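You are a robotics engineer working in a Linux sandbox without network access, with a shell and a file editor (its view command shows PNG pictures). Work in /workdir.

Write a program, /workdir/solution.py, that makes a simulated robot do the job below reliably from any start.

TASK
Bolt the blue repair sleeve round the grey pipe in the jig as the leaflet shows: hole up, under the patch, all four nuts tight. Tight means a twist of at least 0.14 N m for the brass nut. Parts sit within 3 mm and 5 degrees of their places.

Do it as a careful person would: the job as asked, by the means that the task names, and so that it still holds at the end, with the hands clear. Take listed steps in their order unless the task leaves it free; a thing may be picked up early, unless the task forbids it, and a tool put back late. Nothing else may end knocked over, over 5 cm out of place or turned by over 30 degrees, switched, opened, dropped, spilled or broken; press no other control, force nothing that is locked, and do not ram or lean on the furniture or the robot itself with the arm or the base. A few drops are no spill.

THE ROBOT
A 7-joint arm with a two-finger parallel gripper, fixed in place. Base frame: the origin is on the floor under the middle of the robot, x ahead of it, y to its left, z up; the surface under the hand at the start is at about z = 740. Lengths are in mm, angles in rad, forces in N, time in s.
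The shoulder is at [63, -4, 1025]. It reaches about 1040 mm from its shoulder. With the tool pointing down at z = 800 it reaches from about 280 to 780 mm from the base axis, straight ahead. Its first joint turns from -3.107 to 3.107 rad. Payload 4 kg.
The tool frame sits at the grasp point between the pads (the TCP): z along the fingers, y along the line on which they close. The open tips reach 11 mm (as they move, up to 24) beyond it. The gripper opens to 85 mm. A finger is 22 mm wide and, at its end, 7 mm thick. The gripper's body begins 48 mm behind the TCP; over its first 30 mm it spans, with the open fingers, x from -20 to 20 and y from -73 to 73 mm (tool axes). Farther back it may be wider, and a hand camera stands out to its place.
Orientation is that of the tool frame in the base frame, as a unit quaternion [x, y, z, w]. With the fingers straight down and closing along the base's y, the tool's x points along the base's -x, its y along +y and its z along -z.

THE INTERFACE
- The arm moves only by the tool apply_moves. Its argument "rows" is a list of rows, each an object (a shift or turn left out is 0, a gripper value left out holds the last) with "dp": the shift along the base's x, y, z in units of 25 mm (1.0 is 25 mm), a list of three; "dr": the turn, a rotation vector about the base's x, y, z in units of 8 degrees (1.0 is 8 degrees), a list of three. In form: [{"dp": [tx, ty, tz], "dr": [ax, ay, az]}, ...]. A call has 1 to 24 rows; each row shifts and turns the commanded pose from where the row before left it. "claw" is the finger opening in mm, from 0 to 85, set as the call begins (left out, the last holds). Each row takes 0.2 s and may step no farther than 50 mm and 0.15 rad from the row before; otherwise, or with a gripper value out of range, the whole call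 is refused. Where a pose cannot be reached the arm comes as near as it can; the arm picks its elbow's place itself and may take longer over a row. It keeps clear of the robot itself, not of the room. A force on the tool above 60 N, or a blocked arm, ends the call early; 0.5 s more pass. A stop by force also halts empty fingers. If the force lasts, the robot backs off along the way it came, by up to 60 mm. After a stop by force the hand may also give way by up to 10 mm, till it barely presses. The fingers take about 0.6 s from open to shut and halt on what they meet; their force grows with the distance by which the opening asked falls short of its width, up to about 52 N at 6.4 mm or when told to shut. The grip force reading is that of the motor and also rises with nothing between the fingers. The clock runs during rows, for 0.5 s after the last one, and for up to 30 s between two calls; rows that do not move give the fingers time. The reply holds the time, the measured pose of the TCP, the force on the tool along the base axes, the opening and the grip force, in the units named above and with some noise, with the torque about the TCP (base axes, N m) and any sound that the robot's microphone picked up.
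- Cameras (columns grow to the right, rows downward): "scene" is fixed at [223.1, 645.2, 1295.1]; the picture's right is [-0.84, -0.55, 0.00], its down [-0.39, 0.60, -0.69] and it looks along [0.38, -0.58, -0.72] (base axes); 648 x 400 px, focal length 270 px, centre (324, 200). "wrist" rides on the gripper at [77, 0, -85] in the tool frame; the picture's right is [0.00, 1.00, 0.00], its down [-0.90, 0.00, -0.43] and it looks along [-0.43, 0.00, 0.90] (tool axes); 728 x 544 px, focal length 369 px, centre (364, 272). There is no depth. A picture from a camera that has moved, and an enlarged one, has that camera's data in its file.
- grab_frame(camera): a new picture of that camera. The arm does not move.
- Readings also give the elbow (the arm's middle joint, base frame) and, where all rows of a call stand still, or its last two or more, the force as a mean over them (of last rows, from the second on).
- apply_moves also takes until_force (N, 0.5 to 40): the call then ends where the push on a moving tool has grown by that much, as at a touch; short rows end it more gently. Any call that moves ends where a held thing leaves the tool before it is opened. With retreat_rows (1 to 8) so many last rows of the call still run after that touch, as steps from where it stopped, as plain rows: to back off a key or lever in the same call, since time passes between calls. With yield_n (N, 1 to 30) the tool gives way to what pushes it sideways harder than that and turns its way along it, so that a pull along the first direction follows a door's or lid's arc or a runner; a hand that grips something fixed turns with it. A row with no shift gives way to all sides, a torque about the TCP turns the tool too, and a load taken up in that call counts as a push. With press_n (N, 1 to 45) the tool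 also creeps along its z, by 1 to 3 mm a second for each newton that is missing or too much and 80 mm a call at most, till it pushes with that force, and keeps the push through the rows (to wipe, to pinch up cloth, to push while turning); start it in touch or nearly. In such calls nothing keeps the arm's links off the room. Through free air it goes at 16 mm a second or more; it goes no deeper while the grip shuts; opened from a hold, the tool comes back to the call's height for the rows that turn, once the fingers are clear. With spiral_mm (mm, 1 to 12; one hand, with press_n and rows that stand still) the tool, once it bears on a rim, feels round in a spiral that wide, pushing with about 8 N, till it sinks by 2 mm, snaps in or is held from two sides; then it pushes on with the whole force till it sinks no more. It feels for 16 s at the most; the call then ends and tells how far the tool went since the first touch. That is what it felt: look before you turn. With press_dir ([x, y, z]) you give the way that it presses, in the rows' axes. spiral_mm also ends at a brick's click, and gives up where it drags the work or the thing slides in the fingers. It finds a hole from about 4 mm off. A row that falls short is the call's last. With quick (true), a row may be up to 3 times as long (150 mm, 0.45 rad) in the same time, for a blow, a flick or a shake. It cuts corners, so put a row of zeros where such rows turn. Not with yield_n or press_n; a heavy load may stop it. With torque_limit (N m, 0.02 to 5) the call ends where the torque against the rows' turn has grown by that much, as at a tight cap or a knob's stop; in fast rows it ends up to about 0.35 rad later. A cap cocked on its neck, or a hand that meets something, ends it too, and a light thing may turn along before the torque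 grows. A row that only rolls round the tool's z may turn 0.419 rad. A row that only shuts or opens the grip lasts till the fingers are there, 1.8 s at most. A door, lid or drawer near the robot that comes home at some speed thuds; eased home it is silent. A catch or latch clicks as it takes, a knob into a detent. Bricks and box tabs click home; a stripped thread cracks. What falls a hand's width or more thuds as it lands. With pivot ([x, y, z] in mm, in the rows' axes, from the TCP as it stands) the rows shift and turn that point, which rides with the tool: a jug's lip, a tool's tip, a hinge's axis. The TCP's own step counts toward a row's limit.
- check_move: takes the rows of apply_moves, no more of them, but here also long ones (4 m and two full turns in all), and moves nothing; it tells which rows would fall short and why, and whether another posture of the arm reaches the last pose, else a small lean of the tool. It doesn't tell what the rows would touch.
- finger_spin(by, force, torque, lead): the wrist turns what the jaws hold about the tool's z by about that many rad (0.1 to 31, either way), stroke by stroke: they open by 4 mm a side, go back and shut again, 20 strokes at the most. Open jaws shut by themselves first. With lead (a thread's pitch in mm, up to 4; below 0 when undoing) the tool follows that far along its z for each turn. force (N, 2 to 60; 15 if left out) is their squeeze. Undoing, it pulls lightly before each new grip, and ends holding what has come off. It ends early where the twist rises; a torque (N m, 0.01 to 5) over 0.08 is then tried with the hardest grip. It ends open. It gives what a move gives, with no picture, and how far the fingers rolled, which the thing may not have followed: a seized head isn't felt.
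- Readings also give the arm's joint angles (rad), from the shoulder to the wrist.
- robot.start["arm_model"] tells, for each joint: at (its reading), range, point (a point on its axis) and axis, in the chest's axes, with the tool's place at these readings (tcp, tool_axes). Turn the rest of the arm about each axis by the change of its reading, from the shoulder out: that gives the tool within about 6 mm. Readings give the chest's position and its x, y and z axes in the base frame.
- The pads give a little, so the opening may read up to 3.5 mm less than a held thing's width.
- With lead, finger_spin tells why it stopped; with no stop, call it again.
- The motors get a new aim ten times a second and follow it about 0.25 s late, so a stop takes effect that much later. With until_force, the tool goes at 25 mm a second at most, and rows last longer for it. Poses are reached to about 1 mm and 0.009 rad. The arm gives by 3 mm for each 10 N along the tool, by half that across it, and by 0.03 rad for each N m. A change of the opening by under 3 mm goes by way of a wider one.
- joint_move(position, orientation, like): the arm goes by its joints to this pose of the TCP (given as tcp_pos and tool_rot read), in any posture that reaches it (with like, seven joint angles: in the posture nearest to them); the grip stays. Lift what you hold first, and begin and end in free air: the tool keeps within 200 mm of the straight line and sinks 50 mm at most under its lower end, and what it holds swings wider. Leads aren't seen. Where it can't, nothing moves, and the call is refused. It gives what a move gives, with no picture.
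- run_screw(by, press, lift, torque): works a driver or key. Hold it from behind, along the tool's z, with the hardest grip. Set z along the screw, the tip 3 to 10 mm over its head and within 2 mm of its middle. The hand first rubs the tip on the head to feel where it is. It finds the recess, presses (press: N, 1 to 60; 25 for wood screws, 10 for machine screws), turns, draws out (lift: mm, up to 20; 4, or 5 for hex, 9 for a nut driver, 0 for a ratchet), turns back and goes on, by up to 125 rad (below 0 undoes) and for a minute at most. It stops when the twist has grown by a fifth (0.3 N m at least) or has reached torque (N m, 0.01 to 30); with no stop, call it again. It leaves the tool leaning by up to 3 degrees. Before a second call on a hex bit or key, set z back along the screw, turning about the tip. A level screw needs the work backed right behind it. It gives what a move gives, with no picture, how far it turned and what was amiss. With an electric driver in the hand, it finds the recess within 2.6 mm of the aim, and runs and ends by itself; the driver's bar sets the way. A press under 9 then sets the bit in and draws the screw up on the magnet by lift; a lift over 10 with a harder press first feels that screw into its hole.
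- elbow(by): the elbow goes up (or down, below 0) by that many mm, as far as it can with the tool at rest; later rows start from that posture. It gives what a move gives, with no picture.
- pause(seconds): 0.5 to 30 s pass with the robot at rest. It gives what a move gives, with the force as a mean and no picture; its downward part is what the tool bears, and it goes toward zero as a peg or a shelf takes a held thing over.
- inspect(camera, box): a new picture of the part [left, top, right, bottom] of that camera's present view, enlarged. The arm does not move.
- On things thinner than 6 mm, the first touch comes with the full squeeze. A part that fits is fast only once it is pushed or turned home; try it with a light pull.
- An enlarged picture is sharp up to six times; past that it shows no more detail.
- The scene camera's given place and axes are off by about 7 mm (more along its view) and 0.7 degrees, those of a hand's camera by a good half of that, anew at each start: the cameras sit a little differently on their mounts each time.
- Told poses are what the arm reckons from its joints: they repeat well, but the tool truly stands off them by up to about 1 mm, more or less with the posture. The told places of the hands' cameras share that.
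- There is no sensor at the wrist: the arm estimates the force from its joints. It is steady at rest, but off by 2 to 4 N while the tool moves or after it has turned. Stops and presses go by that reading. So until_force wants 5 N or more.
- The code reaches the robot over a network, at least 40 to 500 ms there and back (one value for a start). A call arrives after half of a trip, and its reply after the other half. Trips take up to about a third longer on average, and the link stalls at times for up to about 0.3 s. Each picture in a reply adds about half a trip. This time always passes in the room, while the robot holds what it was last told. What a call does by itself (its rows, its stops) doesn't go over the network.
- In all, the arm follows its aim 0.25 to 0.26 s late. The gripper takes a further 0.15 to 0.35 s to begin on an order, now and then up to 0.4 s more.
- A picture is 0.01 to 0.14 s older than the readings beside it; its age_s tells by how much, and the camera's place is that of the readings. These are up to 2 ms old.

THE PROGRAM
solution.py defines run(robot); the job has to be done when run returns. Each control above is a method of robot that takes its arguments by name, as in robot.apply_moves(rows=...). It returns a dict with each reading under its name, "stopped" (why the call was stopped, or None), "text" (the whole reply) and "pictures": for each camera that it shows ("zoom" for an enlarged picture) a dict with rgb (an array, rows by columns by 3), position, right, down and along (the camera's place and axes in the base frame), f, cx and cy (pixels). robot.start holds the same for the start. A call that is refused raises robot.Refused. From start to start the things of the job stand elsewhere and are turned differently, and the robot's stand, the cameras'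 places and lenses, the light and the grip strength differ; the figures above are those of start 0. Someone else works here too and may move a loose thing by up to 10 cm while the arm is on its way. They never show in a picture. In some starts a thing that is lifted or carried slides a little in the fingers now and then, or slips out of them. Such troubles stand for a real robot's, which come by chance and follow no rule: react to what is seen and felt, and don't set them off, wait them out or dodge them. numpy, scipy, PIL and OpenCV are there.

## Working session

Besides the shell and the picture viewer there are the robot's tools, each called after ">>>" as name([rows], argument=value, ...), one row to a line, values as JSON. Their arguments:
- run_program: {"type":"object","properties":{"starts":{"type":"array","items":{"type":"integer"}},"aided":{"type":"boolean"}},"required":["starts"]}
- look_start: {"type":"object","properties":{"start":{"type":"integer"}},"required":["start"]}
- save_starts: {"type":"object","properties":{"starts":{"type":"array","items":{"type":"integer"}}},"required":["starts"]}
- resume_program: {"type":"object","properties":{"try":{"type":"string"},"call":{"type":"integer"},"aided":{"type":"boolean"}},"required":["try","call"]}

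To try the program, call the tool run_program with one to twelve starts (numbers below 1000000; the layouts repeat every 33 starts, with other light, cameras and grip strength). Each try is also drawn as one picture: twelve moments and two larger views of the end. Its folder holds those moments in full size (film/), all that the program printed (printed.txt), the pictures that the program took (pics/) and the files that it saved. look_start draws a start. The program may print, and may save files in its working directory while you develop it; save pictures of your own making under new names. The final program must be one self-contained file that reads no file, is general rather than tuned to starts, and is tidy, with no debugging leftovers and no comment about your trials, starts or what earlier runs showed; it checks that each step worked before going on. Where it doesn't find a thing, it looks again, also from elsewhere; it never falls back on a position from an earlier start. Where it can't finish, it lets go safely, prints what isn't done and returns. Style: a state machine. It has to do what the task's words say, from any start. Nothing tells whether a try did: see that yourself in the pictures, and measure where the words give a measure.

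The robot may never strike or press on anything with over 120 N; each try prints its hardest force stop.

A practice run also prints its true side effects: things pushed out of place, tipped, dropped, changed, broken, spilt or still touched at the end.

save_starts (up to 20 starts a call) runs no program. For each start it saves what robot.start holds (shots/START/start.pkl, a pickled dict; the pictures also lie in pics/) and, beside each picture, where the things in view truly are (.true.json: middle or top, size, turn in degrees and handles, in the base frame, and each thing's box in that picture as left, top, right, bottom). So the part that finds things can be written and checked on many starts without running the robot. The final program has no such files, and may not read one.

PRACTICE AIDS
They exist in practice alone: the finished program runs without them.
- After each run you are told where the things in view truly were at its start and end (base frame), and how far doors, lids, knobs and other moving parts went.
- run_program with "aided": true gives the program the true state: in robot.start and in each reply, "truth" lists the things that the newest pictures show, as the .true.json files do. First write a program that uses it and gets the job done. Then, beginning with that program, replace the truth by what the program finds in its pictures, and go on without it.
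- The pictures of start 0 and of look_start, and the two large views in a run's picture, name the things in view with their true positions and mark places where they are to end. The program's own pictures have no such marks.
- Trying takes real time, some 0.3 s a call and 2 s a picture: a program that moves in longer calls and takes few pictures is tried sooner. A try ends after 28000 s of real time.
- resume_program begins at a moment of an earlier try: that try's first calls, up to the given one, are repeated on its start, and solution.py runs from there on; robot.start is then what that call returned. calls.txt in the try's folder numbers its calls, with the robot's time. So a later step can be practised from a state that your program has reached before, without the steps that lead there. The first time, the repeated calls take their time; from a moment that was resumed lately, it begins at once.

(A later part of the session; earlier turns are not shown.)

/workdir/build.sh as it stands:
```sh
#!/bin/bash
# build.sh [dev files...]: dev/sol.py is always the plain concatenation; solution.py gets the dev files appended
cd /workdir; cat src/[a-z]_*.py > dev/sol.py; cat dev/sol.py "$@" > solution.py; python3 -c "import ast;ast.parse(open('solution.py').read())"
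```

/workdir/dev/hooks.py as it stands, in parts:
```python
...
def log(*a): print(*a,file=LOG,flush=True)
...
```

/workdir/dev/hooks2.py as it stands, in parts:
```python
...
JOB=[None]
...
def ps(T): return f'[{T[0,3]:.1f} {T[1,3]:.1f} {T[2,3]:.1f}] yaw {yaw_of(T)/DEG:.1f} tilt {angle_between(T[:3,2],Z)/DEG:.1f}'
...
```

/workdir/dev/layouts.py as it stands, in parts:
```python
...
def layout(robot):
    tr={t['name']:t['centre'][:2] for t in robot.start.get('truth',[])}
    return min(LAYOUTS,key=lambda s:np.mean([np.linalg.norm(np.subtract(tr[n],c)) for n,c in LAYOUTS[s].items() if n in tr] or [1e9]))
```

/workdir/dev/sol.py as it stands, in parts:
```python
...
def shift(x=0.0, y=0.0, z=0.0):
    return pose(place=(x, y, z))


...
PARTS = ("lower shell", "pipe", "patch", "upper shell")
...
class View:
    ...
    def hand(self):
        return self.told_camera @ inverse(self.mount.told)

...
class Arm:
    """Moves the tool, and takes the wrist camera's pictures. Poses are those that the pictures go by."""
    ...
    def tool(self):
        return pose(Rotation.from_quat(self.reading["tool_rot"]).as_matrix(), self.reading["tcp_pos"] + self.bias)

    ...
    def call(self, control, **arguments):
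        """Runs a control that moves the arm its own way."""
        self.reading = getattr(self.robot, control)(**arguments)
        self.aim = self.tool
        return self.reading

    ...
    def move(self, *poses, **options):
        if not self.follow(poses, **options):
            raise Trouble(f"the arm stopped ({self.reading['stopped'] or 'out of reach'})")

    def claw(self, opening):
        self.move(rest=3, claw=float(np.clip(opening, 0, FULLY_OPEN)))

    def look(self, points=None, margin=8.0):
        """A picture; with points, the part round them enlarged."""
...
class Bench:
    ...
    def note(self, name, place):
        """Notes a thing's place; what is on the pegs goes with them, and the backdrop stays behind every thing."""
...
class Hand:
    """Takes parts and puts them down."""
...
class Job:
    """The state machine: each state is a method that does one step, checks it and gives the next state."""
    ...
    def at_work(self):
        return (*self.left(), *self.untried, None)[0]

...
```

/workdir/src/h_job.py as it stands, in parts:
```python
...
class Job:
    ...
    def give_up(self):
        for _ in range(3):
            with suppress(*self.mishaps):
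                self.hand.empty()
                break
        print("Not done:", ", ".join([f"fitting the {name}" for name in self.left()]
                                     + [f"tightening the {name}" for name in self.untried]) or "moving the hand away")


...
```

```bash
cd /workdir && cat src/f_bench.py src/e_grips.py
```

```text
# ---------------------------------------------------------------- what is where

FAINT, LIKELY, SURE, CLEAR = 0.1, 0.25, 0.42, 0.55
WORKSPACE = [(340, -40), (820, 720)]


def sure(name):
    """The score at which a thing is taken to be there; the grey pipe hardly stands out from the bench."""
    return SURE - 0.04 * (name == "pipe")


class Bench:
    """Knows where things are, by looking at them, and takes the hand past them."""

    def __init__(self, arm):
        self.arm = arm
        self.level = 740.0
        self.places = {}
        self.missing = {}
        self.pegged = {}
        self.chart = None
        self.held = None
        self.in_hand = None

    def others(self, *names):
        return [(shape_of(name), place) for name, place in self.places.items() if name not in (*names, self.held)]

    def around(self, name, place=None):
        """The bench and the other things, or those of them that are near enough to a place to hide some of it."""
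        things = self.others(name, "backdrop")
        return [(BENCH, shift(z=self.level))] + [it for it in things if place is None or distance(place, it[1]) < 220]

    def note(self, name, place):
        """Notes a thing's place; what is on the pegs goes with them, and the backdrop stays behind every thing."""
        self.places[name] = upright(name, place)
        self.missing.pop(name, None)
        if name == "peg board":
            self.places.update({piece: place @ on_board for piece, on_board in self.pegged.items()})
        while "backdrop" in self.places and self.gap(name, "backdrop", 4) < 4:
            backdrop, along = self.places["backdrop"], wrap(yaw_of(place) - np.pi / 2, np.pi)
            if name == "pipe" and abs(along) < 15 * DEG:
                backdrop = about(place[:3, 3], (along - yaw_of(backdrop)) * Z) @ backdrop
            self.places["backdrop"] = backdrop @ shift(1)

    def gap(self, name, other, limit):
        return clearance(*([(shape_of(it), self.places[it])] for it in (name, other)), limit)

    def doubt(self, name, *whereabouts):
        """Forgets where a thing is; it will be sought at its last place, or at and between the given ones."""
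        if name in self.places:
            last = self.places.pop(name)
            self.missing[name] = whereabouts or [last]

    def travel(self, target, opening=None):
        """Takes the hand to the target: high when it is empty, slowly and not far up when it carries a part."""
        def clear(tool):
            load = [(shape_of(self.held), tool @ self.in_hand)] if self.held else []
            hand = hand_at(tool, max(opening or 0, self.arm.opening))
            return lowest(load) > self.level + 28 and clearance(hand + load, self.others(), 14) >= 14

        for height in range(60 if self.held else 150, 300, 10):
            way = self.arm.sweep(target, self.level + height, 26 if self.held else 38)
            if all(map(clear, way)):
                break
        steps = int(distance(way[-1], target) / (12 if self.held else 25)) + 1
        way += [raised(target, height) for height in np.linspace(way[-1][2, 3] - target[2, 3], 0, steps + 1)[1:]]
        self.arm.fly(map(self.arm.within_reach, way), **({} if opening is None else {"claw": float(opening)}))

    def home(self):
        """Goes up, and then by the joints to the usual posture, over the near corner of the bench."""
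        arm = self.arm
        start = arm.viewpoint(np.array([490, 60, self.level]), 70 * DEG, 380)
        arm.follow([raised(arm.aim, max(start[2, 3] - arm.aim[2, 3], 0))])
        arm.call("joint_move", position=start[:3, 3].tolist(), like=[0.1, 0.5, 0, 1.4, 0, 1.3, 1.2],
                 orientation=Rotation.from_matrix(start[:3, :3]).as_quat().tolist())

    def view(self, spot, roll, away, points=None):
        self.travel(self.arm.viewpoint(np.array(spot, float), roll * DEG, away), FULLY_OPEN)
        return self.arm.look(points)

    def sides(self):
        """Three rolls of the hand, for looks from all round, beginning with the nearest."""
        return np.array([120, 0, -120]) * (1 if self.arm.roll() > 0 else -1)

    def look_round(self, points):
        away = np.clip(1.1 * np.ptp(points, axis=0).max(), 250, 380)
        return [self.view((points.min(0) + points.max(0)) / 2, roll, away, points) for roll in self.sides()]

    def scan(self, roll):
        """Pictures of all the bench within reach, out along its near side and back along its far side."""
        near = [self.view((490, y, self.level), roll, 380) for y in (60, 250, 440, 630)]
        return near + [self.view((680, y, self.level), roll - 170, 380) for y in (600, 430, 260, 90)]

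    def detect(self, name, views, spots=WORKSPACE, margin=0, least=LIKELY):
        """The poses, best first, at which the views show the thing within the margin of the box round the spots."""
        detector = detect_large if name in FACES else detect_fallen
        found = detector(kind_of(name), views, self.level, spots, margin, self.around(name))
        poses = []
        for score, place in sorted(found, key=score_of, reverse=True):
            if score > least and all(distance(place, other) > 6 for other in poses):
                poses.append(place)
        return poses

    def survey(self, roll):
        """Finds the jig, calibrates the camera on it, and notes what else the pictures show."""
        self.places, self.pegged = {}, {}
        views = self.scan(roll)
        self.arm.register(views)
        self.arm.mount.balance(views)
        views += self.settle_jig(views)
        for name in ("peg board", "wrench", "pipe rest"):
            for place in self.detect(name, views)[:1]:
                self.note(name, place)
        for name in ("lower shell", "upper shell", "pipe", "patch"):
            any(self.examine(name, place) for place in self.detect(name, views)[:3])
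        self.find("pipe")
        self.read_pegs(views)
        jig = self.places["jig"]
        back = max(apply(place, shape.wire)[:, 0].max() for shape, place in self.others("wrench"))
        self.places["backdrop"] = shift(max(jig[0, 3] + 120, back + 15), jig[1, 3], self.level)
        self.chart = Chart(views, self.level, [place[:3, 3] for _, place in self.others("backdrop")], 60)

    def settle_jig(self, views):
        """Notes the jig and the bench's level; gives the close views that this took."""
        for jig in self.detect("jig", views, least=FAINT)[:1]:
            jig = calibrate(jig, best_views(SHAPES["jig"], jig, views, 4))
            pocket, close = apply(jig, list(product((-37, 37), (-29, 29), [14]))), []
            for roll in self.sides():
                close += [self.view(jig[:3, 3] + 15 * Z, roll, 235), self.arm.look(pocket)]
            jig = calibrate(jig, close)
            if agreement(SHAPES["jig"], [jig], close)[0] > LIKELY:
                self.level, self.places["jig"] = jig[2, 3], jig
                return close[::2]
        raise Trouble("the jig is not to be seen")

    def read_pegs(self, views):
        """Notes which row of pegs bears the washers, and which the nuts."""
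        board = self.find("peg board")
        near = best_views(SHAPES["peg board"], board, views, 4)

        def row(names, side):
            return {name: flat(x, 20 * side, PEG_SHOULDER + standing(name), np.pi / 2) for name, x in zip(names, PEGS)}

        def washers_in(side):
            return sum(agreement(SHAPES["washer"], [board @ peg], near)[0] for peg in row(WASHERS, side).values())

        side = max(SIDES, key=washers_in)
        self.pegged = {**row(WASHERS, side), **row(NUTS, -side)}
        self.note("peg board", board)

    def close_up(self, name, place):
        return self.arm.look(apply(place, shape_of(name).wire))

    def confirm(self, name, guess, spread):
        """Whether a close look from here shows the thing near the guess; if so, its place is noted."""
        score, place = recognise(shape_of(name), guess, [self.close_up(name, guess)], spread, self.around(name, guess))
        if score > sure(name):
            self.note(name, place)
        return score > sure(name)

    def verify(self, name, guess, spread):
        """Confirms a thing, or else finds out where it is."""
        if not self.confirm(name, guess, spread):
            self.doubt(name)
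            self.find(name)

    def hidden(self, name, place):
        """Whether other things would hide much of a thing at that place from here."""
        eye = (self.arm.tool @ self.arm.mount.pose)[:3, 3]
        return np.mean(sight(eye, apply(place, shape_of(name).wire), self.around(name, place)) < 1) > 0.4

    def examine(self, name, guess):
        """Confirms a thing with close looks from three sides, which also tell its height and how it lies."""
        views, others = self.look_round(apply(guess, shape_of(name).wire)), self.around(name, guess)
        found = [locate(shape_of(name), guess, views, others, *[(4, 4), (7, 9)][name in FACES])]
        if score_of(found[0]) < CLEAR and kind_of(name) in STANCES:
            found += detect_fallen(kind_of(name), views, self.level, [guess[:3, 3]], 15, others)
        score, place = max(found, key=score_of)
        if score > sure(name):
            self.note(name, place)
        return score > sure(name)

    def onto_stud(self, goal):
        """A goal on a stud, shifted to where that stud shows from here: the sleeve has play in its pocket."""
        stud = shift(*goal[:2, 3], self.level + PLATE_TOP)
        view = self.arm.look(apply(stud, [STUD_TOP * Z]))
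        others = self.around("lower shell", goal) + [(shape_of(self.held), view.hand @ self.in_hand)]
        spread = np.array([2.5, 2.5, 0, 0, 0, 0])
        score, place = fit(STUD, home_in(STUD, stud, [view], spread, others), [view], spread / 3, others)
        return shift(*(place - stud)[:2, 3]) @ goal if score > SURE else goal

    def find(self, name):
        """The place of a thing; if that is not known, it is sought where it was last, round there, and all over."""
        if name in self.places:
            return self.places[name]
        if name in self.pegged:
            self.doubt("peg board")
            self.find("peg board")
            if distance(self.places[name], self.missing[name][0]) > 3:
                return self.places[name]
            del self.places[name], self.pegged[name]
        for guess in self.guesses(name):
            if self.examine(name, guess):
                return self.places[name]
        raise Stuck(f"the {name} is not to be found")

    def guesses(self, name):
        """Yields ever more far-fetched places for a missing thing, taking new pictures as needed."""
        def search(spots, margin, least):
            corners = [(*spot + s * margin * way, self.level + 10) for spot, s, way in product(spots, SIDES, np.eye(2))]
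            return self.detect(name, self.look_round(np.array(corners)), spots, margin, least)[:3]

        def as_before(place):
            turned = whereabouts and abs(wrap(yaw_of(place) - yaw_of(whereabouts[0]))) > np.pi / 2
            return place @ turn(np.pi * Z) if turned else place

        whereabouts = self.missing.get(name, [])
        spots = [place[:2, 3] for place in whereabouts]
        if len(whereabouts) == 1:
            yield whereabouts[0]
        if name in FACES:
            yield from map(as_before, search(spots, 130, FAINT) if spots else [])
            yield from map(as_before, self.detect(name, self.scan(40), least=FAINT)[:3])
        else:
            way = np.linspace(spots[0], spots[-1], 5)
            squares = np.unique(np.clip(way[1] + list(product(range(-260, 261, 130), repeat=2)), *WORKSPACE), axis=0)
            for square in sorted(squares, key=lambda spot: np.linalg.norm(way - spot, axis=1).mean())[:13]:
                yield from search([square], 75, SURE - 0.1)

    def bare_places(self, name):
        """Poses in which a part would lie on bare bench, with room round it and within easy reach."""
        length, width = 2 * shape_of(name).bounds[1][:2] + 30
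        bare = self.chart.mean(bareness)
        awkward = ramp(np.abs(np.linalg.norm((self.chart.points - self.arm.shoulder)[..., :2], axis=2) - 520), 70, 270)

        def merit(yaw):
            return self.chart.under(bare, length, width, yaw) - awkward / 2

        peaks = self.chart.peaks(merit, np.arange(0, 180, 15) * DEG, 12, (15, 15, 50 * DEG))
        places = [flat(x, y, self.level + standing(name), yaw) for x, y, yaw in peaks]
        return [place for place in places if clearance([(shape_of(name), place)], self.others(name), 6) >= 6]


# ---------------------------------------------------------------- ways to grip the parts

# A pinch, in the part's frame: the tool's heading (at 0 the fingers close along y), the middle between the finger
# tips, the width there, how far the tool may lean about the closing line, and how unwelcome the pinch is.
# The tips go `press` deeper than planned, down to what the part lies on; they let it go `drop` over its seat (below 0
# they press it home). The middle is `over` from their lower corner, they lean about a point `pivot` up the fingers,
# and `rolls` turn the pinch about x.
Pinch = namedtuple("Pinch", "heading tips width lean cost press drop over pivot rolls", defaults=(0, 0, 11, 4, (0,)))
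PINCHES = {
    "lower shell": [*(Pinch(90, (0, y, 8), 59.6, 30, abs(y) / 4) for y in (0, -20, 20, -29, 29)),
                    *(Pinch(0, (x, 0, 25), 69, 30, 14) for x in (-17, 17))],
    "upper shell": [Pinch(0, (0, 0, 10), 76.3, 4, 0), Pinch(90, (0, 0, 14.7), 60, 20, 12),
                    *(Pinch(90, (0, y, 2), 60, 20, 10) for y in (-30.5, 30.5)),
                    *(Pinch(0, (x, 0, 10), 80.6, 30, 14) for x in (-17, 17))],
    "pipe": [Pinch(0, (x, 0, -5), 26.8, 20, cost, rolls=range(-45, 46, 5))
             for out, cost in ((53, 0), (48, 1), (59, 1), (65, 3), (0, 0), (24, 1)) for x in {-out, out}],
    "patch": [Pinch(90, (0, 0, 12), 56, 6, 0, drop=2), Pinch(90, (0, 0, 3.5), 56, 50, 10, pivot=20),
              *(Pinch(0, (x, 0, 3), 32, 30, 14 + abs(x) / 2, press=2, pivot=20) for x in (0, -4, 4, -9, 9, -16, 16))],
    "washer": [*(Pinch(heading, (0, 0, -3.5), 18.7, 12, 0, drop=3) for heading in range(0, 180, 15)),
               *(Pinch(heading, (0, 0, 0.8), 18.7, 9, 20, press=4.5, drop=2) for heading in range(0, 180, 15))],
    "nut": [Pinch(heading, (0, 0, -2.5), 13, 6, 0, drop=-3) for heading in (0, 60, 120)]}

# Pinches that will not seat a part, but get it out of a tight spot or tip it upright.
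MAKESHIFTS = {
    "lower shell": [Pinch(90, (0, y, z), 59.6, 70, 40, rolls=(roll,))
                    for y in (-29, 29) for z, roll in ((8, 0), (-29, 180))],
    "upper shell": [Pinch(90, (0, y, z), 60, 70, 40, rolls=(roll,))
                    for y in (-30.5, 30.5) for z, roll in ((-5, 0), (-13, 180))],
    "pipe": [Pinch(0, (x, 0, -2.5), 26.8, 30, 30 + abs(x) / 4, rolls=range(-30, 31, 5)) for x in (0, -40, 40, -80, 80)],
    "patch": [Pinch(0, (x, 0, z), 32.5, 70, 40, rolls=(roll,)) for x in (-8, 8) for z, roll in ((-7, 0), (-9, 180))],
    "washer": [Pinch(heading, (0, 0, z), 18.7, lean, 50, press=press, over=over, pivot=0)
               for heading in range(0, 180, 15)
               for z, lean, press, over in ((0.8, 55, 4.5, 2.5), (-8, 60, 2, 11), (-13, 50, 2, 19))],
    "nut": [*(Pinch(heading, (0, 0, z), 15 if heading % 60 else 13, 45, 35 + 4 * z + heading % 60, press=2, over=over)
              for heading, z, over in product(range(0, 180, 30), (-4, -1, 2), (3, 11, 19))),
            *(Pinch(heading, (0, 0, z), width, lean, cost + 4 * z, press=2, over=over, rolls=(-90, 90))
              for heading, width, lean, cost in ((90, 15, 55, 25), (0, 10, 30, 60))
              for z, over in product((-5.5, -1.5), (4, 8, 12, 18)))]}

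# A grip: the tool's pose in the part's frame, and the opening with which the fingers go round the part.
Grip = namedtuple("Grip", "hold width opening cost press drop makeshift")


@lru_cache(maxsize=None)
def grips_of(kind, makeshift=False):
    """Every pinch, from both sides and at every lean; leaning fingers keep their lower corner at its height."""
    grips = []
    for pinch in (MAKESHIFTS if makeshift else PINCHES)[kind]:
        leans = [lean for lean in (0, 2, 4, 6, 9, 12, 16, *range(20, 71, 5)) if lean <= pinch.lean]
        for flip, side, lean, roll, room in product((0, 180), SIDES, leans, pinch.rolls, (8, 4.5)):
            over = pinch.over * np.cos(lean * DEG) - pinch.pivot * np.sin(lean * DEG)
            tips = (turn(roll * DEG * X) @ pointing((pinch.heading + flip) * DEG, place=pinch.tips)
                    @ shift(-side * over) @ turn(side * lean * DEG * Y) @ shift(side * 11))
            end_unseen = apply(inverse(tips), SHAPES[kind].wire)[:, 0].max() > 85
            cost = pinch.cost + 2 * lean + abs(wrap(roll, 180)) / 3 + 2 * (8 - room) + 6 * end_unseen
            grips.append(Grip(tips @ shift(z=-tip_reach(pinch.width)), pinch.width,
                              min(pinch.width + room, FULLY_OPEN), cost, pinch.press, pinch.drop, makeshift))
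    return grips
```

```bash
cd /workdir && cat src/d_arm.py; cat dev/hooks.py dev/layouts.py dev/x4.py dev/hooks2.py; cat L.sh
```

```text
# ---------------------------------------------------------------- the arm

class Trouble(Exception):
    """A step did not work."""


class Stuck(Trouble):
    """A step did not work, and is not likely to the next time."""


def pointing(heading, lean=(0, 0, 0), place=(0, 0, 0)):
    """A tool pose: fingers down and the camera toward the heading, then turned by the rotation vector `lean`."""
    return shift(*place) @ turn(lean) @ turn(heading * Z) @ turn(np.pi * X)


def lean_of(tool):
    return swing(-Z, tool[:3, 2])


def heading_of(tool):
    return yaw_of(turn(-lean_of(tool)) @ tool)


class Arm:
    """Moves the tool, and takes the wrist camera's pictures. Poses are those that the pictures go by."""

    def __init__(self, robot):
        self.robot = robot
        self.reading = robot.start
        self.mount = Mount()
        self.bias = np.zeros(3)
        self.aim = self.tool
        model = robot.start["arm_model"]
        column, shoulder, _, elbow, _, wrist, _ = np.array(model["point"])
        self.shoulder = np.add(robot.start["chest position"], [*column[:2], shoulder[2]])
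        links = np.diff([shoulder, elbow, wrist, model["tcp"]], axis=0)
        self.upper_arm, self.forearm, self.hand = np.linalg.norm(links, axis=1)

    @property
    def tool(self):
        return pose(Rotation.from_quat(self.reading["tool_rot"]).as_matrix(), self.reading["tcp_pos"] + self.bias)

    @property
    def opening(self):
        return float(np.clip(self.reading["gripper_width"], 0, 86))

    @property
    def joints(self):
        return self.reading["joint angles"]

    def register(self, views):
        """Learns, from views in two headings, how the camera's told poses go with the tool's."""
        slopes = np.vstack([np.c_[np.eye(3), view.told_tool[:3, :3]] for view in views])
        offsets = np.concatenate([(view.hand - view.told_tool)[:3, 3] for view in views])
        in_room, on_tool = np.linalg.lstsq(slopes, offsets, rcond=0.2)[0].reshape(2, 3)
        self.bias, self.aim = self.bias + in_room, shift(*in_room) @ self.aim
        self.mount.told = self.mount.pose = shift(*on_tool) @ self.mount.told

    def to_wrist(self, tool):
        return tool[:3, 3] - self.hand * tool[:3, 2] - self.shoulder

    def wrist(self, tool):
        """The angles of the last three joints at a pose, with the elbow up."""
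        way = self.to_wrist(tool)
        span, hinge = np.linalg.norm(way), unit(np.cross(Z, way))
        bend = np.arccos(min((span ** 2 + self.forearm ** 2 - self.upper_arm ** 2) / (2 * span * self.forearm), 1))
        forearm = unit(apply(turn(bend * hinge), way))
        axes = np.array([np.cross(hinge, forearm), hinge, forearm]) @ tool[:3, :3]
        return np.arctan2(axes[1, 2], axes[0, 2]), np.arccos(axes[2, 2]), np.arctan2(axes[2, 1], axes[2, 0])

    def roll(self, tool=None):
        """The angle of the last joint at a pose, or at the present one."""
        if tool is None:
            return self.joints[6] + wrap(self.roll(self.aim) - self.joints[6])
        return self.wrist(tool)[2]

    def spans(self, tool, spare=8.0):
        return np.linalg.norm(self.to_wrist(tool)) < self.upper_arm + self.forearm - spare

    def reaches(self, tool):
        """Whether the arm gets there with some way to spare, and with its wrist so bent that it cannot flip over."""
        way, (twist, bend, roll) = self.to_wrist(tool), self.wrist(tool)
        return (self.spans(tool) and self.spans(raised(tool, 20), 5) and np.hypot(*way[:2]) > 250
                and abs(twist) < 1.3 and 0.35 < bend < 1.95 and abs(roll) < 162 * DEG)

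    def within_reach(self, tool, pivot=None):
        """The pose, leant toward the robot about the pivot as far as it takes to reach it."""
        pivot = tool[:3, 3] if pivot is None else pivot
        axis = unit(np.cross(pivot - self.shoulder, Z))
        leant = (about(pivot, lean * DEG * axis) @ tool for lean in range(50))
        return next(filter(self.spans, leant), tool)

    def viewpoint(self, target, roll, away):
        """The tool pose that shows the target, clear of the fingers, from that far away."""
        tool = pointing(roll + np.arctan2(*(target - self.shoulder)[1::-1]))
        sight = self.mount.pose[:3, 3] + away * apply(turn(-15 * DEG * Y), Z)
        return self.within_reach(shift(*(target - apply(tool, sight))) @ tool, target)

    def call(self, control, **arguments):
        """Runs a control that moves the arm its own way."""
        self.reading = getattr(self.robot, control)(**arguments)
        self.aim = self.tool
        return self.reading

    def follow(self, poses, step=40.0, rest=0, **options):
        """Goes straight from pose to pose, `step` mm a row at most; tells whether nothing stopped it."""
        rows, last = [], self.aim
        for target in poses:
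            way, twist = target[:3, 3] - last[:3, 3], turn_between(last, target)
            count = int(max(np.linalg.norm(way) / step, np.linalg.norm(twist) / 0.14)) + 1
            rows += [{"dp": (way / count / 25).tolist(), "dr": (twist / count / (8 * DEG)).tolist()}] * count
            last = target
        rows += [{}] * rest
        for first in range(0, len(rows), 24):
            self.call("apply_moves", rows=rows[first:first + 24], **options)
            if self.reading["stopped"] or "out of reach" in self.reading["text"]:
                return False
        self.aim = last
        return True

    def move(self, *poses, **options):
        if not self.follow(poses, **options):
            raise Trouble(f"the arm stopped ({self.reading['stopped'] or 'out of reach'})")

    def claw(self, opening):
        self.move(rest=3, claw=float(np.clip(opening, 0, FULLY_OPEN)))

    def look(self, points=None, margin=8.0):
        """A picture; with points, the part round them enlarged."""
        if points is None:
            picture = self.robot.grab_frame(camera="wrist")["pictures"]["wrist"]
        else:
            whole = self.robot.start["pictures"]["wrist"]
            size = np.array(whole["rgb"].shape[1::-1])
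            seen = apply(inverse(self.tool @ self.mount.pose), points)
            depth = np.maximum(seen[:, 2:], 30)
            pixels = np.vstack([(seen[:, :2] + s * margin) / depth for s in SIDES]) * whole["f"] + size / 2
            half = size * np.clip((np.ptp(pixels, axis=0) / size).max(), 1 / 6, 1) / 2
            middle = np.clip((pixels.min(0) + pixels.max(0)) / 2, half, size - half)
            box = np.r_[middle - half, middle + half].round().astype(int).tolist()
            picture = self.robot.inspect(camera="wrist", box=box)["pictures"]["zoom"]
        return View(picture, self.tool, self.opening, self.mount)

    def sweep(self, target, height, step):
        """The poses of a way to above the target, no lower than the height, with the last joint within its range."""
        ends = [np.r_[T[:2, 3], max(T[2, 3], height), lean_of(T), roll]
                for T, roll in ((self.aim, self.roll()), (target, self.roll(target)))]
        change = ends[1] - ends[0]
        rows = np.linspace(*ends, int(max(np.linalg.norm(change[:3]) / step, np.linalg.norm(change[3:]) / 0.13)) + 2)
        return [self.within_reach(pointing(roll - self.roll(pointing(0, lean, place)), lean, place))
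                for place, lean, roll in zip(rows[:, :3], rows[:, 3:6], rows[:, 6])]

    def fly(self, poses, **options):
        """A move through free air; at its end the elbow is up, and the aim is drawn toward the measured pose."""
        self.move(*poses, rest=1, **options)
        if abs(self.joints[2]) > 0.5:
            aim = self.aim
            self.call("elbow", by=200)
            self.move(aim, rest=1)
        way, twist = (self.tool - self.aim)[:3, 3], turn_between(self.aim, self.tool)
        self.aim = shift(*0.3 * way) @ about(self.aim[:3, 3], 0.3 * twist) @ self.aim

    def feel(self, target, force):
        """Goes slowly to the target, or until something is in the way."""
        self.follow([target], step=5, until_force=force)


# ================= dev only
import pickle, time, traceback
np.set_printoptions(precision=2,suppress=True,linewidth=200)
cv2.setNumThreads(1)
LOG=open('log.txt','w')
def log(*a): print(*a,file=LOG,flush=True)
class Rec:
    def __init__(s,r): s.r=r; s.start=r.start; s.Refused=r.Refused; s.calls=[]; s.truth=list(r.start.get('truth',[])); s.n=0
    def __getattr__(s,n):
        f=getattr(s.r,n)
        def g(**kw):
            s.n+=1
            o=f(**kw)
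            s.calls.append((n,kw,{k:(v if k!='pictures' else {c:{a:b for a,b in p.items() if a!='rgb'} for c,p in v.items()}) for k,v in o.items()}))
            if o.get('pictures'): s.truth=o.get('truth',[])
            if 'tcp_pos' in o:
                extra={k:v for k,v in o.items() if k not in('stopped','text','clock','tcp_pos','tool_rot','wrist_force','wrist_torque','gripper_width','gripper_force','joint angles','elbow','pictures','truth') and not k.startswith(('joints allow','chest'))}
                log(f'  #{s.n}',n,{k:(len(v) if k=='rows' else v) for k,v in kw.items()},'t',o['clock'],o['tcp_pos'],'F',o['wrist_force'],'T',o['wrist_torque'],'w',o['gripper_width'],o['gripper_force'],o['stopped'] or '',extra or '')
                if n=='finger_spin' or o['stopped']: log('     TEXT',o['text'].split('clock')[0].replace('\n',' | '))
            else: log(f'  #{s.n}',n,kw.get('box',''))
            return o
        return g
_run=run
def run(robot):
    r=Rec(robot)
    try: _run(r)
    except Exception: log(traceback.format_exc()); print(traceback.format_exc()[-600:])
    pickle.dump(({k:v for k,v in r.start.items() if k!='pictures'},r.calls),open('calls.pkl','wb'))

LAYOUTS={0: {'studded lower shell': [441, 131], 'holed grey pipe': [416, 507], 'arched upper shell': [585, 101], 'peg board': [504, 312]}, 1: {'studded lower shell': [396, 80], 'holed grey pipe': [455, 220], 'arched upper shell': [558, 60], 'peg board': [381, 240]}, 2: {'studded lower shell': [522, 57], 'holed grey pipe': [495, 439], 'arched upper shell': [650, 59], 'peg board': [517, 216]}, 3: {'studded lower shell': [599, 126], 'holed grey pipe': [577, 280], 'arched upper shell': [700, 98], 'peg board': [498, 297]}, 4: {'studded lower shell': [450, 76], 'holed grey pipe': [590, 627], 'arched upper shell':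 [582, 107], 'peg board': [518, 288]}, 5: {'studded lower shell': [597, 61], 'holed grey pipe': [495, 455], 'arched upper shell': [792, 282]}, 6: {'studded lower shell': [472, 133], 'holed grey pipe': [730, 343], 'arched upper shell': [616, 89], 'peg board': [497, 309]}, 7: {'studded lower shell': [564, 184], 'holed grey pipe': [523, 588], 'arched upper shell': [651, 157]}, 8: {'studded lower shell': [383, 75], 'holed grey pipe': [552, 240], 'arched upper shell': [517, 53], 'peg board': [397, 246]}, 9: {'studded lower shell': [385, 134], 'holed grey pipe': [662, 466], 'arched upper shell': [532, 138], 'peg board': [414, 330]}, 10: {'studded lower shell': [429, 186], 'holed grey pipe': [537, 671], 'arched upper shell': [545, 205]}, 11: {'studded lower shell': [396, 1], 'holed grey pipe': [504, 405], 'arched upper shell': [539, -9], 'peg board': [444, 171]}, 12: {'studded lower shell': [534, 130], 'holed grey pipe': [516, 480], 'arched upper shell': [646, 141]}, 13: {'studded lower shell': [426, 104], 'holed grey pipe': [592, 337], 'arched upper shell': [560, 97], 'peg board': [416, 370]}, 14: {'studded lower shell': [524, 92], 'holed grey pipe': [595, 431], 'arched upper shell': [633, 72]}, 15: {'studded lower shell': [453, 116], 'holed grey pipe': [751, 312], 'arched upper shell': [560, 126]}, 16: {'studded lower shell': [495, 145], 'holed grey pipe': [512, 514], 'arched upper shell': [641, 123], 'peg board': [486, 311]}, 17: {'studded lower shell': [417, 32], 'holed grey pipe': [463, 518], 'arched upper shell': [561, 67], 'peg board': [403, 225]}, 18: {'studded lower shell': [508, 44], 'holed grey pipe': [686, 299], 'arched upper shell': [627, 11], 'peg board': [495, 232]}, 19: {'studded lower shell': [533, 86], 'holed grey pipe': [621, 497], 'arched upper shell': [647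, 43]}, 20: {'studded lower shell': [546, 36], 'holed grey pipe': [710, 229], 'arched upper shell': [683, 51], 'peg board': [531, 318]}}
def layout(robot):
    tr={t['name']:t['centre'][:2] for t in robot.start.get('truth',[])}
    return min(LAYOUTS,key=lambda s:np.mean([np.linalg.norm(np.subtract(tr[n],c)) for n,c in LAYOUTS[s].items() if n in tr] or [1e9]))

# dev: injected drops, and a last look after a pause
DROPS={2:{'lower shell':.5,'washer 2':.5},9:{'pipe':.5,'nut 1':.6},10:{'patch':.5,'washer 1':.2},12:{'upper shell':.5,'nut 3':.3},18:{'nut 2':.9,'washer 3':.85}}
_fly=Arm.fly
def fly(s,poses,**o):
    poses=list(poses); j=JOB[0]; d=DROPS.get(layout(s.robot),{})
    if j.bench.held in d and len(poses)>2:
        k=max(1,int(d.pop(j.bench.held)*len(poses))); _fly(s,poses[:k]); log('INJECT drop',j.bench.held,s.tool[:3,3])
        s.claw(j.hand.grip.width+9); s.claw(j.hand.grip.width-8); raise Trouble('injected drop')
    _fly(s,poses,**o)
Arm.fly=fly
_fin=Job.finish
def finish(s):
    _fin(s)
    for k in range(3):
        v=s.arm.look(); log('FINAL',[(t['name'][-5:],t['tilt']) for t in v.truth if t['name'] in('holed grey pipe','rubber patch','arched upper shell','studded lower shell')])
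        if k<2: s.arm.call('pause',seconds=30)
Job.finish=finish

# ---- tracing of the real program (dev only); goes after hooks.py
STATE={'fits':[],'notes':[]}
JOB=[None]
def _wrap(cls,name,post=None,pre=None):
    f=getattr(cls,name) if cls else globals()[name]
    def g(*a,**k):
        if pre: pre(*a,**k)
        t=time.process_time(); o=f(*a,**k)
        if post: post(o,time.process_time()-t,*a,**k)
        return o
    g.__name__=name
    if cls: setattr(cls,name,g)
    else: globals()[name]=g
def ps(T): return f'[{T[0,3]:.1f} {T[1,3]:.1f} {T[2,3]:.1f}] yaw {yaw_of(T)/DEG:.1f} tilt {angle_between(T[:3,2],Z)/DEG:.1f}'
TN={'studded lower shell':'lower shell','arched upper shell':'upper shell','rubber patch':'patch','holed grey pipe':'pipe','peg board':'peg board','pipe rest':'pipe rest','wrench block':'wrench','thick washer':'washer','brass nut':'nut'}
def tru(name,T,truth=None):
    c=[t for t in (JOB[0].arm.robot.truth if truth is None else truth) if TN.get(t['name'])==kind_of(name)]
    if not c: return ''
    t=min(c,key=lambda t:np.linalg.norm(T[:2,3]-t['centre'][:2])); return f"truth {t['centre']} {t['yaw']:.0f} tilt {t['tilt']} d={np.linalg.norm(T[:2,3]-t['centre'][:2]):.1f}"
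def _init(o,t,s,r): JOB[0]=s
_wrap(Job,'__init__',_init)
def _look(o,t,s,*a,**k): o.n=s.robot.n; o.truth=s.robot.truth; STATE['last']=o.n
_wrap(Arm,'look',_look)
def _rec(o,t,shape,guess,views,*a,**k): STATE['rec']=(o,[v.n for v in views]); STATE['scores'].append(o[0]); STATE.setdefault('recs',[]).append(STATE['rec'])
STATE['scores']=[]
_wrap(None,'recognise',_rec); _wrap(None,'locate',_rec)
def _conf(tag):
    def f(o,t,s,name,guess,*a,**k):
        (sc,T),ns=max(STATE['recs'],key=lambda r:r[0][0]); ns=STATE['recs'][0][1]; T=s.places[name] if o else T; STATE['fits'].append((ns,name,T,sc))
        log(f'{tag} {name} {o} {sc:.2f} {ps(T)} off {(T-guess)[:3,3]} {tru(name,T)} #{ns[-1]} {t:.1f}s')
    return f
_wrap(Bench,'confirm',_conf('CONFIRM'),lambda *a,**k:STATE.update(recs=[])); _wrap(Bench,'examine',_conf('EXAMINE'),lambda *a,**k:STATE.update(recs=[]))
_ch=Hand.check_hold
def _check(h):
    s=h.bench; H=s.in_hand; t=time.process_time(); STATE['scores']=[]
    try: o=_ch(h)
    except Trouble:
        (sc,T),ns=STATE['rec']; STATE['fits'].append((ns,s.held,T,sc)); log(f'HOLD-FAIL {s.held} {np.array(STATE["scores"])} {tru(s.held,T)} #{ns[-1]}'); raise
    (sc,T),ns=STATE['rec']; STATE['fits'].append((ns,s.held,o,sc))
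    log(f'HOLD {s.held} {np.array(STATE["scores"])} moved {(s.in_hand-H)[:3,3]} {turn_between(H,s.in_hand)/DEG} {ps(o)} {tru(s.held,o)} #{ns[-1]} {time.process_time()-t:.1f}s'); return o
Hand.check_hold=_check
def _gen(n):
    f=globals()[n]
    def g(*a,**k):
        for o in f(*a,**k): STATE['det'].append(round(float(o[0]),2)); yield o
    globals()[n]=g
_gen('detect_large'); _gen('detect_fallen')
def _det(o,t,s,name,views,*a,**k):
    truth=[x for v in views for x in v.truth]
    log(f'DETECT {name} {sorted(STATE["det"])[::-1][:4]} '+(f'{ps(o[0])} {tru(name,o[0],truth)}' if o else 'NONE')+f' {t:.1f}s')
_wrap(Bench,'detect',_det,lambda *a,**k:STATE.update(det=[]))
def _cal(o,t,jig,views,*a):
    e=inverse(views[0].mount.told)@views[0].mount.pose; log(f'CAL {ps(o)} {agreement(SHAPES["jig"],[o],views)[0]:.2f} mount {e[:3,3]} {turn_between(np.eye(4),e)/DEG} {t:.1f}s')
_wrap(None,'calibrate',_cal)
def _plan(o,t,s,name,*a,**k):
    log(f'PLAN {name} {t:.1f}s '+('NONE' if o is None else f'hold {o[0].hold[:3,3]} z {o[0].hold[:3,2]} w {o[0].width} op {o[0].opening} cost {o[0].cost:.0f} goal {ps(o[1])}'))
_wrap(Hand,'plan',_plan)
_wrap(None,'hole_roll',lambda o,t,pipe,*a:log('ROLL',None if o is None else round(o/DEG,1),tru('pipe',pipe)))
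_wrap(None,'seam_roll',lambda o,t,st:log('SEAM',None if o is None else round(o/DEG,1),tru('pipe',st[0][0]),'#%d'%STATE['last']))
_wrap(Job,'screw',lambda o,t,s,name,tq:log('SCREWED',name,tq))
_wrap(None,'fit',lambda o,t,*a,**k:STATE.update(fit=o))
def _stud(o,t,s,goal):
    sc,T=STATE['fit']; STATE['fits'].append(([STATE['last']],'stud',T,sc))
    lo=[x for x in s.arm.robot.truth if x['name']=='studded lower shell']; tr=''
    if lo:
        P=apply(flat(*lo[0]['centre'],lo[0]['yaw']*DEG),[(*q,0) for q in STUDS])[:,:2]-o[:2,3]; tr=P[np.linalg.norm(P,axis=1).argmin()]
    log(f'STUD {sc:.2f} shift {(T-goal)[:2,3]} truth-found {tr} #{STATE["last"]}')
_wrap(Bench,'onto_stud',_stud)
_wrap(Arm,'register',lambda o,t,s,v:log('REGISTER bias',s.bias,'told',(s.mount.told-NOMINAL_MOUNT)[:3,3]))
def _snap(s,tag):
    b=s.bench; STATE['notes'].append((tag,s.arm.robot.n,dict(places=dict(b.places),pegged=dict(b.pegged),missing=dict(b.missing),level=b.level),dict(aim=s.arm.aim,bias=s.arm.bias,told=s.arm.mount.told),list(s.untried)))
    STATE.update(told=s.arm.mount.told,mount=s.arm.mount.pose,cast=s.arm.mount.cast,places=b.places,level=b.level); pickle.dump({**STATE,'rec':None},open('state.pkl','wb'))
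    if b.chart is not None and not os.path.exists('chart.pkl'): pickle.dump(b.chart.__dict__,open('chart.pkl','wb'))
import os
for _n in ('survey','clear_jig','lower_shell','pipe','hole_up','patch','upper_shell','washers','nuts','true_up','tighten','finish','recover','give_up'):
    if hasattr(Job,_n): _wrap(Job,_n,pre=lambda s,_n=_n:(log('=====',_n,s.arm.reading['clock'],'#%d'%s.arm.robot.n),_snap(s,_n)))
_ti=Trouble.__init__
def _tr(s,m): _ti(s,m); log('TROUBLE',m)
Trouble.__init__=_tr
_run2=run
def run(robot):
    import resource
    _run2(robot); j=JOB[0]; _snap(j,'end'); log('END',j.left(),'cpu',round(time.process_time()),'MB',resource.getrusage(0).ru_maxrss//1024)
#!/bin/bash
# L.sh run [all] : compact log
if [ -n "$2" ]; then cat /workdir/runs/$1/log.txt; else grep -v "^  #" /workdir/runs/$1/log.txt; fi | sed 's/apply_moves //; s/  */ /g; s/\.0,/,/g; s/\.0\]/]/g; s/ {.mean force.*//; s/ [0-9.]*s$//; s/ T \[[^]]*\]//' | cut -c1-200
```

```bash
cd /workdir && export OMP_NUM_THREADS=1 OPENBLAS_NUM_THREADS=1 && cd dev && python3 - <<'E'
from ed import edit
import inspect, ed
print(inspect.getsource(ed))
E
cd /workdir; sed -i 's/or "moving the hand away")/or "the last checks")/' src/h_job.py; ./build.sh; cd dev; (timeout 500 python3 t_plan.py 0 1 3 4 5 6 7 8 13 15 20 > o1.txt 2>&1 &) ; cat t_all.py | head -50; sleep 150; cut -c1-200 o1.txt | tail -40
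```

```text
def edit(f,*pairs):
    p='/workdir/src/'+f; s=open(p).read()
    for a,b in zip(pairs[::2],pairs[1::2]):
        if isinstance(a,tuple):
            i=s.index(a[0]); j=s.index(a[1],i) if a[1] else len(s); s=s[:i]+b+s[j:]
        else:
            assert s.count(a)==1,(s.count(a),a); s=s.replace(a,b)
    open(p,'w').write(s)

from data import *
import sol,resource
SC=[]
for n in ('detect_large','detect_fallen'):
    def mk(f):
        def g(*a):
            for o in f(*a): SC.append(round(float(o[0]),2)); yield o
        return g
    setattr(sol,n,mk(getattr(sol,n)))
for s in map(int,sys.argv[1:]):
    t0=time.time(); wide,close,tr,J=survey(f'008_start{s}',True); vs=wide+close[::2]
    b=Bench(None); b.level=J[2,3]; b.places['jig']=J; out=f'{s} jig {J[:3,3]} {sorted(SC)[::-1][:2]} {time.time()-t0:.0f}s'
    for n in ("peg board", "wrench", "lower shell", "upper shell", "patch", "pipe rest",'pipe'):
        SC.clear(); t0=time.time(); f=b.detect(n,vs)
        if f: b.note(n,f[0])
        d=np.linalg.norm(f[0][:2,3]-tr[n]['centre'][:2]) if f and n in tr else -1
        out+=f' | {n[:6]} {sorted(SC)[::-1][:2]} d{d:.1f} {time.time()-t0:.0f}s'
    print(out,resource.getrusage(0).ru_maxrss//1024,flush=True)
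0 | pipe c0 w26.8 op34.8 lean0 1.8s roll 50(c18 w26.8 op34.8 lean15) roll 50(c21 w26.8 op34.8 lean35) | true c7 w26.8 op34.8 lean0 0.1s
1 | lower shell c4 w59.6 op67.6 lean2 0.0s roll 60(c24 w26.8 op34.8 lean30) roll 60(c24 w26.8 op34.8 lean30) | upper shell c10 w60 op68 lean0 0.0s | true c7 w26.8 op34.8 lean0 0.1s
3 | pipe c1 w26.8 op34.8 lean0 0.8s roll 30(c12 w26.8 op34.8 lean5) roll 30(c15 w26.8 op34.8 lean25) | patch c61 w32 op36.5 lean20 0.1s | upper shell c4 w76.3 op84.3 lean2 0.0s | washer 2 c4 w18.7 op2
4 | pipe c5 w26.8 op34.8 lean15 0.8s roll 40(c15 w26.8 op34.8 lean15) roll 40(c17 w26.8 op34.8 lean25) | patch c32 w32 op40 lean9 0.1s | true c7 w26.8 op34.8 lean0 0.1s
5 roll 30(c11 w26.8 op34.8 lean0) roll 30(c16 w26.8 op34.8 lean30) | upper shell c32 w80.6 op85.0 lean9 0.1s | nut 4 c20 w13 op21 lean2 0.1s | re-nut 4 c20 w13 op21 lean2 0.0s | true c8 w26.8 op34.8 l
6 | pipe c19 w26.8 op31.3 lean5 3.5s roll 40(c15 w26.8 op34.8 lean15) roll 40(c17 w26.8 op34.8 lean25) | true c7 w26.8 op34.8 lean0 0.1s
7 | pipe c2 w26.8 op34.8 lean5 0.8s roll 40(c14 w26.8 op34.8 lean5) roll 40(c19 w26.8 op34.8 lean35) | washer 2 c4 w18.7 op26.7 lean2 0.4s | washer 4 c8 w18.7 op26.7 lean4 0.9s | nut 2 c20 w13 op21 le
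8 | park c0 w26.8 op34.8 lean0 2.4s at [540.   430.   767.45] | lower shell c8 w59.6 op67.6 lean4 0.0s roll 60(c24 w26.8 op34.8 lean30) roll 60(c24 w26.8 op34.8 lean30) | true c7 w26.8 op34.8 lean0 0.
13 | park c3 w26.8 op34.8 lean0 2.0s at [590.   480.   767.45] | pipe c3 w26.8 op34.8 lean0 0.8s roll 50(c18 w26.8 op34.8 lean15) roll 50(c21 w26.8 op34.8 lean35) | true c7 w26.8 op34.8 lean0 0.1s
15 | pipe c2 w26.8 op34.8 lean5 0.8s roll 40(c16 w26.8 op34.8 lean10) roll 40(c19 w26.8 op34.8 lean40) | patch NONE 0.1s | park c143 w56 op64 lean45 0.7s at [431. 368.] | true c7 w26.8 op34.8 lean0 0.
20 | park c3 w26.8 op34.8 lean0 2.1s at [690.   430.   767.45] | pipe c3 w26.8 op34.8 lean0 0.8s roll 30(c12 w26.8 op34.8 lean5) roll 30(c15 w26.8 op34.8 lean25) | nut 4 c20 w13 op21 lean2 0.1s | re-n
```

```bash
cd /workdir && cat > dev/x5.py <<'E'

# dev: scenarios
exec(SCEN)
_fly=Arm.fly
def fly(s,poses,**o):
    poses=list(poses); j=JOB[0]; d=DROPS.get(layout(s.robot),{}).get(j.bench.held)
    if d and len(poses)>2:
        f=d.pop(0)
        if f is not None:
            P=np.array([p[:2,3] for p in poses]); L=np.linalg.norm(P-P[0],axis=1)
            k=max(1,int(np.searchsorted(L,f*L[-1]))); 
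            mid=poses[k].copy(); mid[:2,3]=P[0]+f*(P[-1]-P[0])
            _fly(s,poses[:k]+[mid]); log('INJECT drop',j.bench.held,f,s.tool[:3,3])
            s.claw(j.hand.grip.width+9); s.claw(j.hand.grip.width-8); _fly(s,poses[k:],**o); return
    _fly(s,poses,**o)
Arm.fly=fly
_fin=Job.finish
def finish(s):
    _fin(s)
    for k in range(2):
        v=s.arm.look(); log('FINAL',[(t['name'][-5:],t['tilt']) for t in v.truth if t['name'] in('holed grey pipe','rubber patch','arched upper shell','studded lower shell')])
        if k<1: s.arm.call('pause',seconds=20)
Job.finish=finish
SKIP=set()
_seated=Job.seated
Job.seated=lambda s,n: n in SKIP or _seated(s,n)
_inst=Job.install
Job.install=lambda s,n: None if n in SKIP else _inst(s,n)
_gu=Job.give_up
def give_up(s):
    _gu(s); n=s.at_work()
    if n and n not in PARTS:
        log('SKIP',n); SKIP.add(n); SKIP.add('nut '+n[-1]); s.untried[:]=[u for u in s.untried if u not in SKIP]; return s.washers
Job.give_up=give_up
_rake=Hand.rake
def rake(s,name):
    log('RAKE',name,ps(s.bench.places[name]),'#%d'%s.arm.robot.n); return _rake(s,name)
Hand.rake=rake
_ws=Job.washers
def washers(s):
    f=FALSE.get(layout(s.arm.robot),{}).pop('peg board',None)
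    if f is not None: s.bench.note('peg board',shift(*f)@s.bench.places['peg board']); log('INJECT false peg board')
    return _ws(s)
Job.washers=washers
_ls=Job.lower_shell
def lower_shell(s):
    for n in PARTS:
        f=FALSE.get(layout(s.arm.robot),{}).pop(n,None)
        if f is not None: s.bench.places[n]=shift(*f)@s.bench.places[n]; log('INJECT false',n)
    return _ls(s)
Job.lower_shell=lower_shell
_take=Hand.take
def take(s,name):
    f=OFFC.get(layout(s.arm.robot),{}).pop(name,None)
    if f is not None: log('INJECT off-centre',name,f); s.arm.move(s.arm.aim@shift(*f)); s.bench.places[name]=shift(*s.arm.aim[:3,:3]@np.array(f,float))@s.bench.places[name]
    return _take(s,name)
Hand.take=take
E
cat > dev/s12.py <<'E'

SCEN='''
DROPS={2:{'washer 1':[.15],'washer 2':[.5],'washer 3':[.75],'washer 4':[.92]},
 12:{'nut 1':[.15],'nut 2':[.5],'nut 3':[.75],'nut 4':[.92]},
 18:{'washer 1':[.85],'washer 3':[.3],'nut 1':[.85],'nut 3':[.35]},
 9:{'pipe':[.5],'washer 2':[.02],'nut 2':[.02]},
 10:{'patch':[.5],'upper shell':[.7]}}
FALSE={14:{'peg board':(-40,50),'patch':(50,-40),'pipe':(30,30),'upper shell':(-60,20)}}
OFFC={14:{'nut 1':(3,0,0),'nut 2':(-5,0,0),'washer 1':(4,0,0),'nut 3':(0,0,-3)}}
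'''
E
./build.sh dev/hooks.py dev/layouts.py dev/s12.py dev/x5.py dev/hooks2.py
```

```text
(no output)
```

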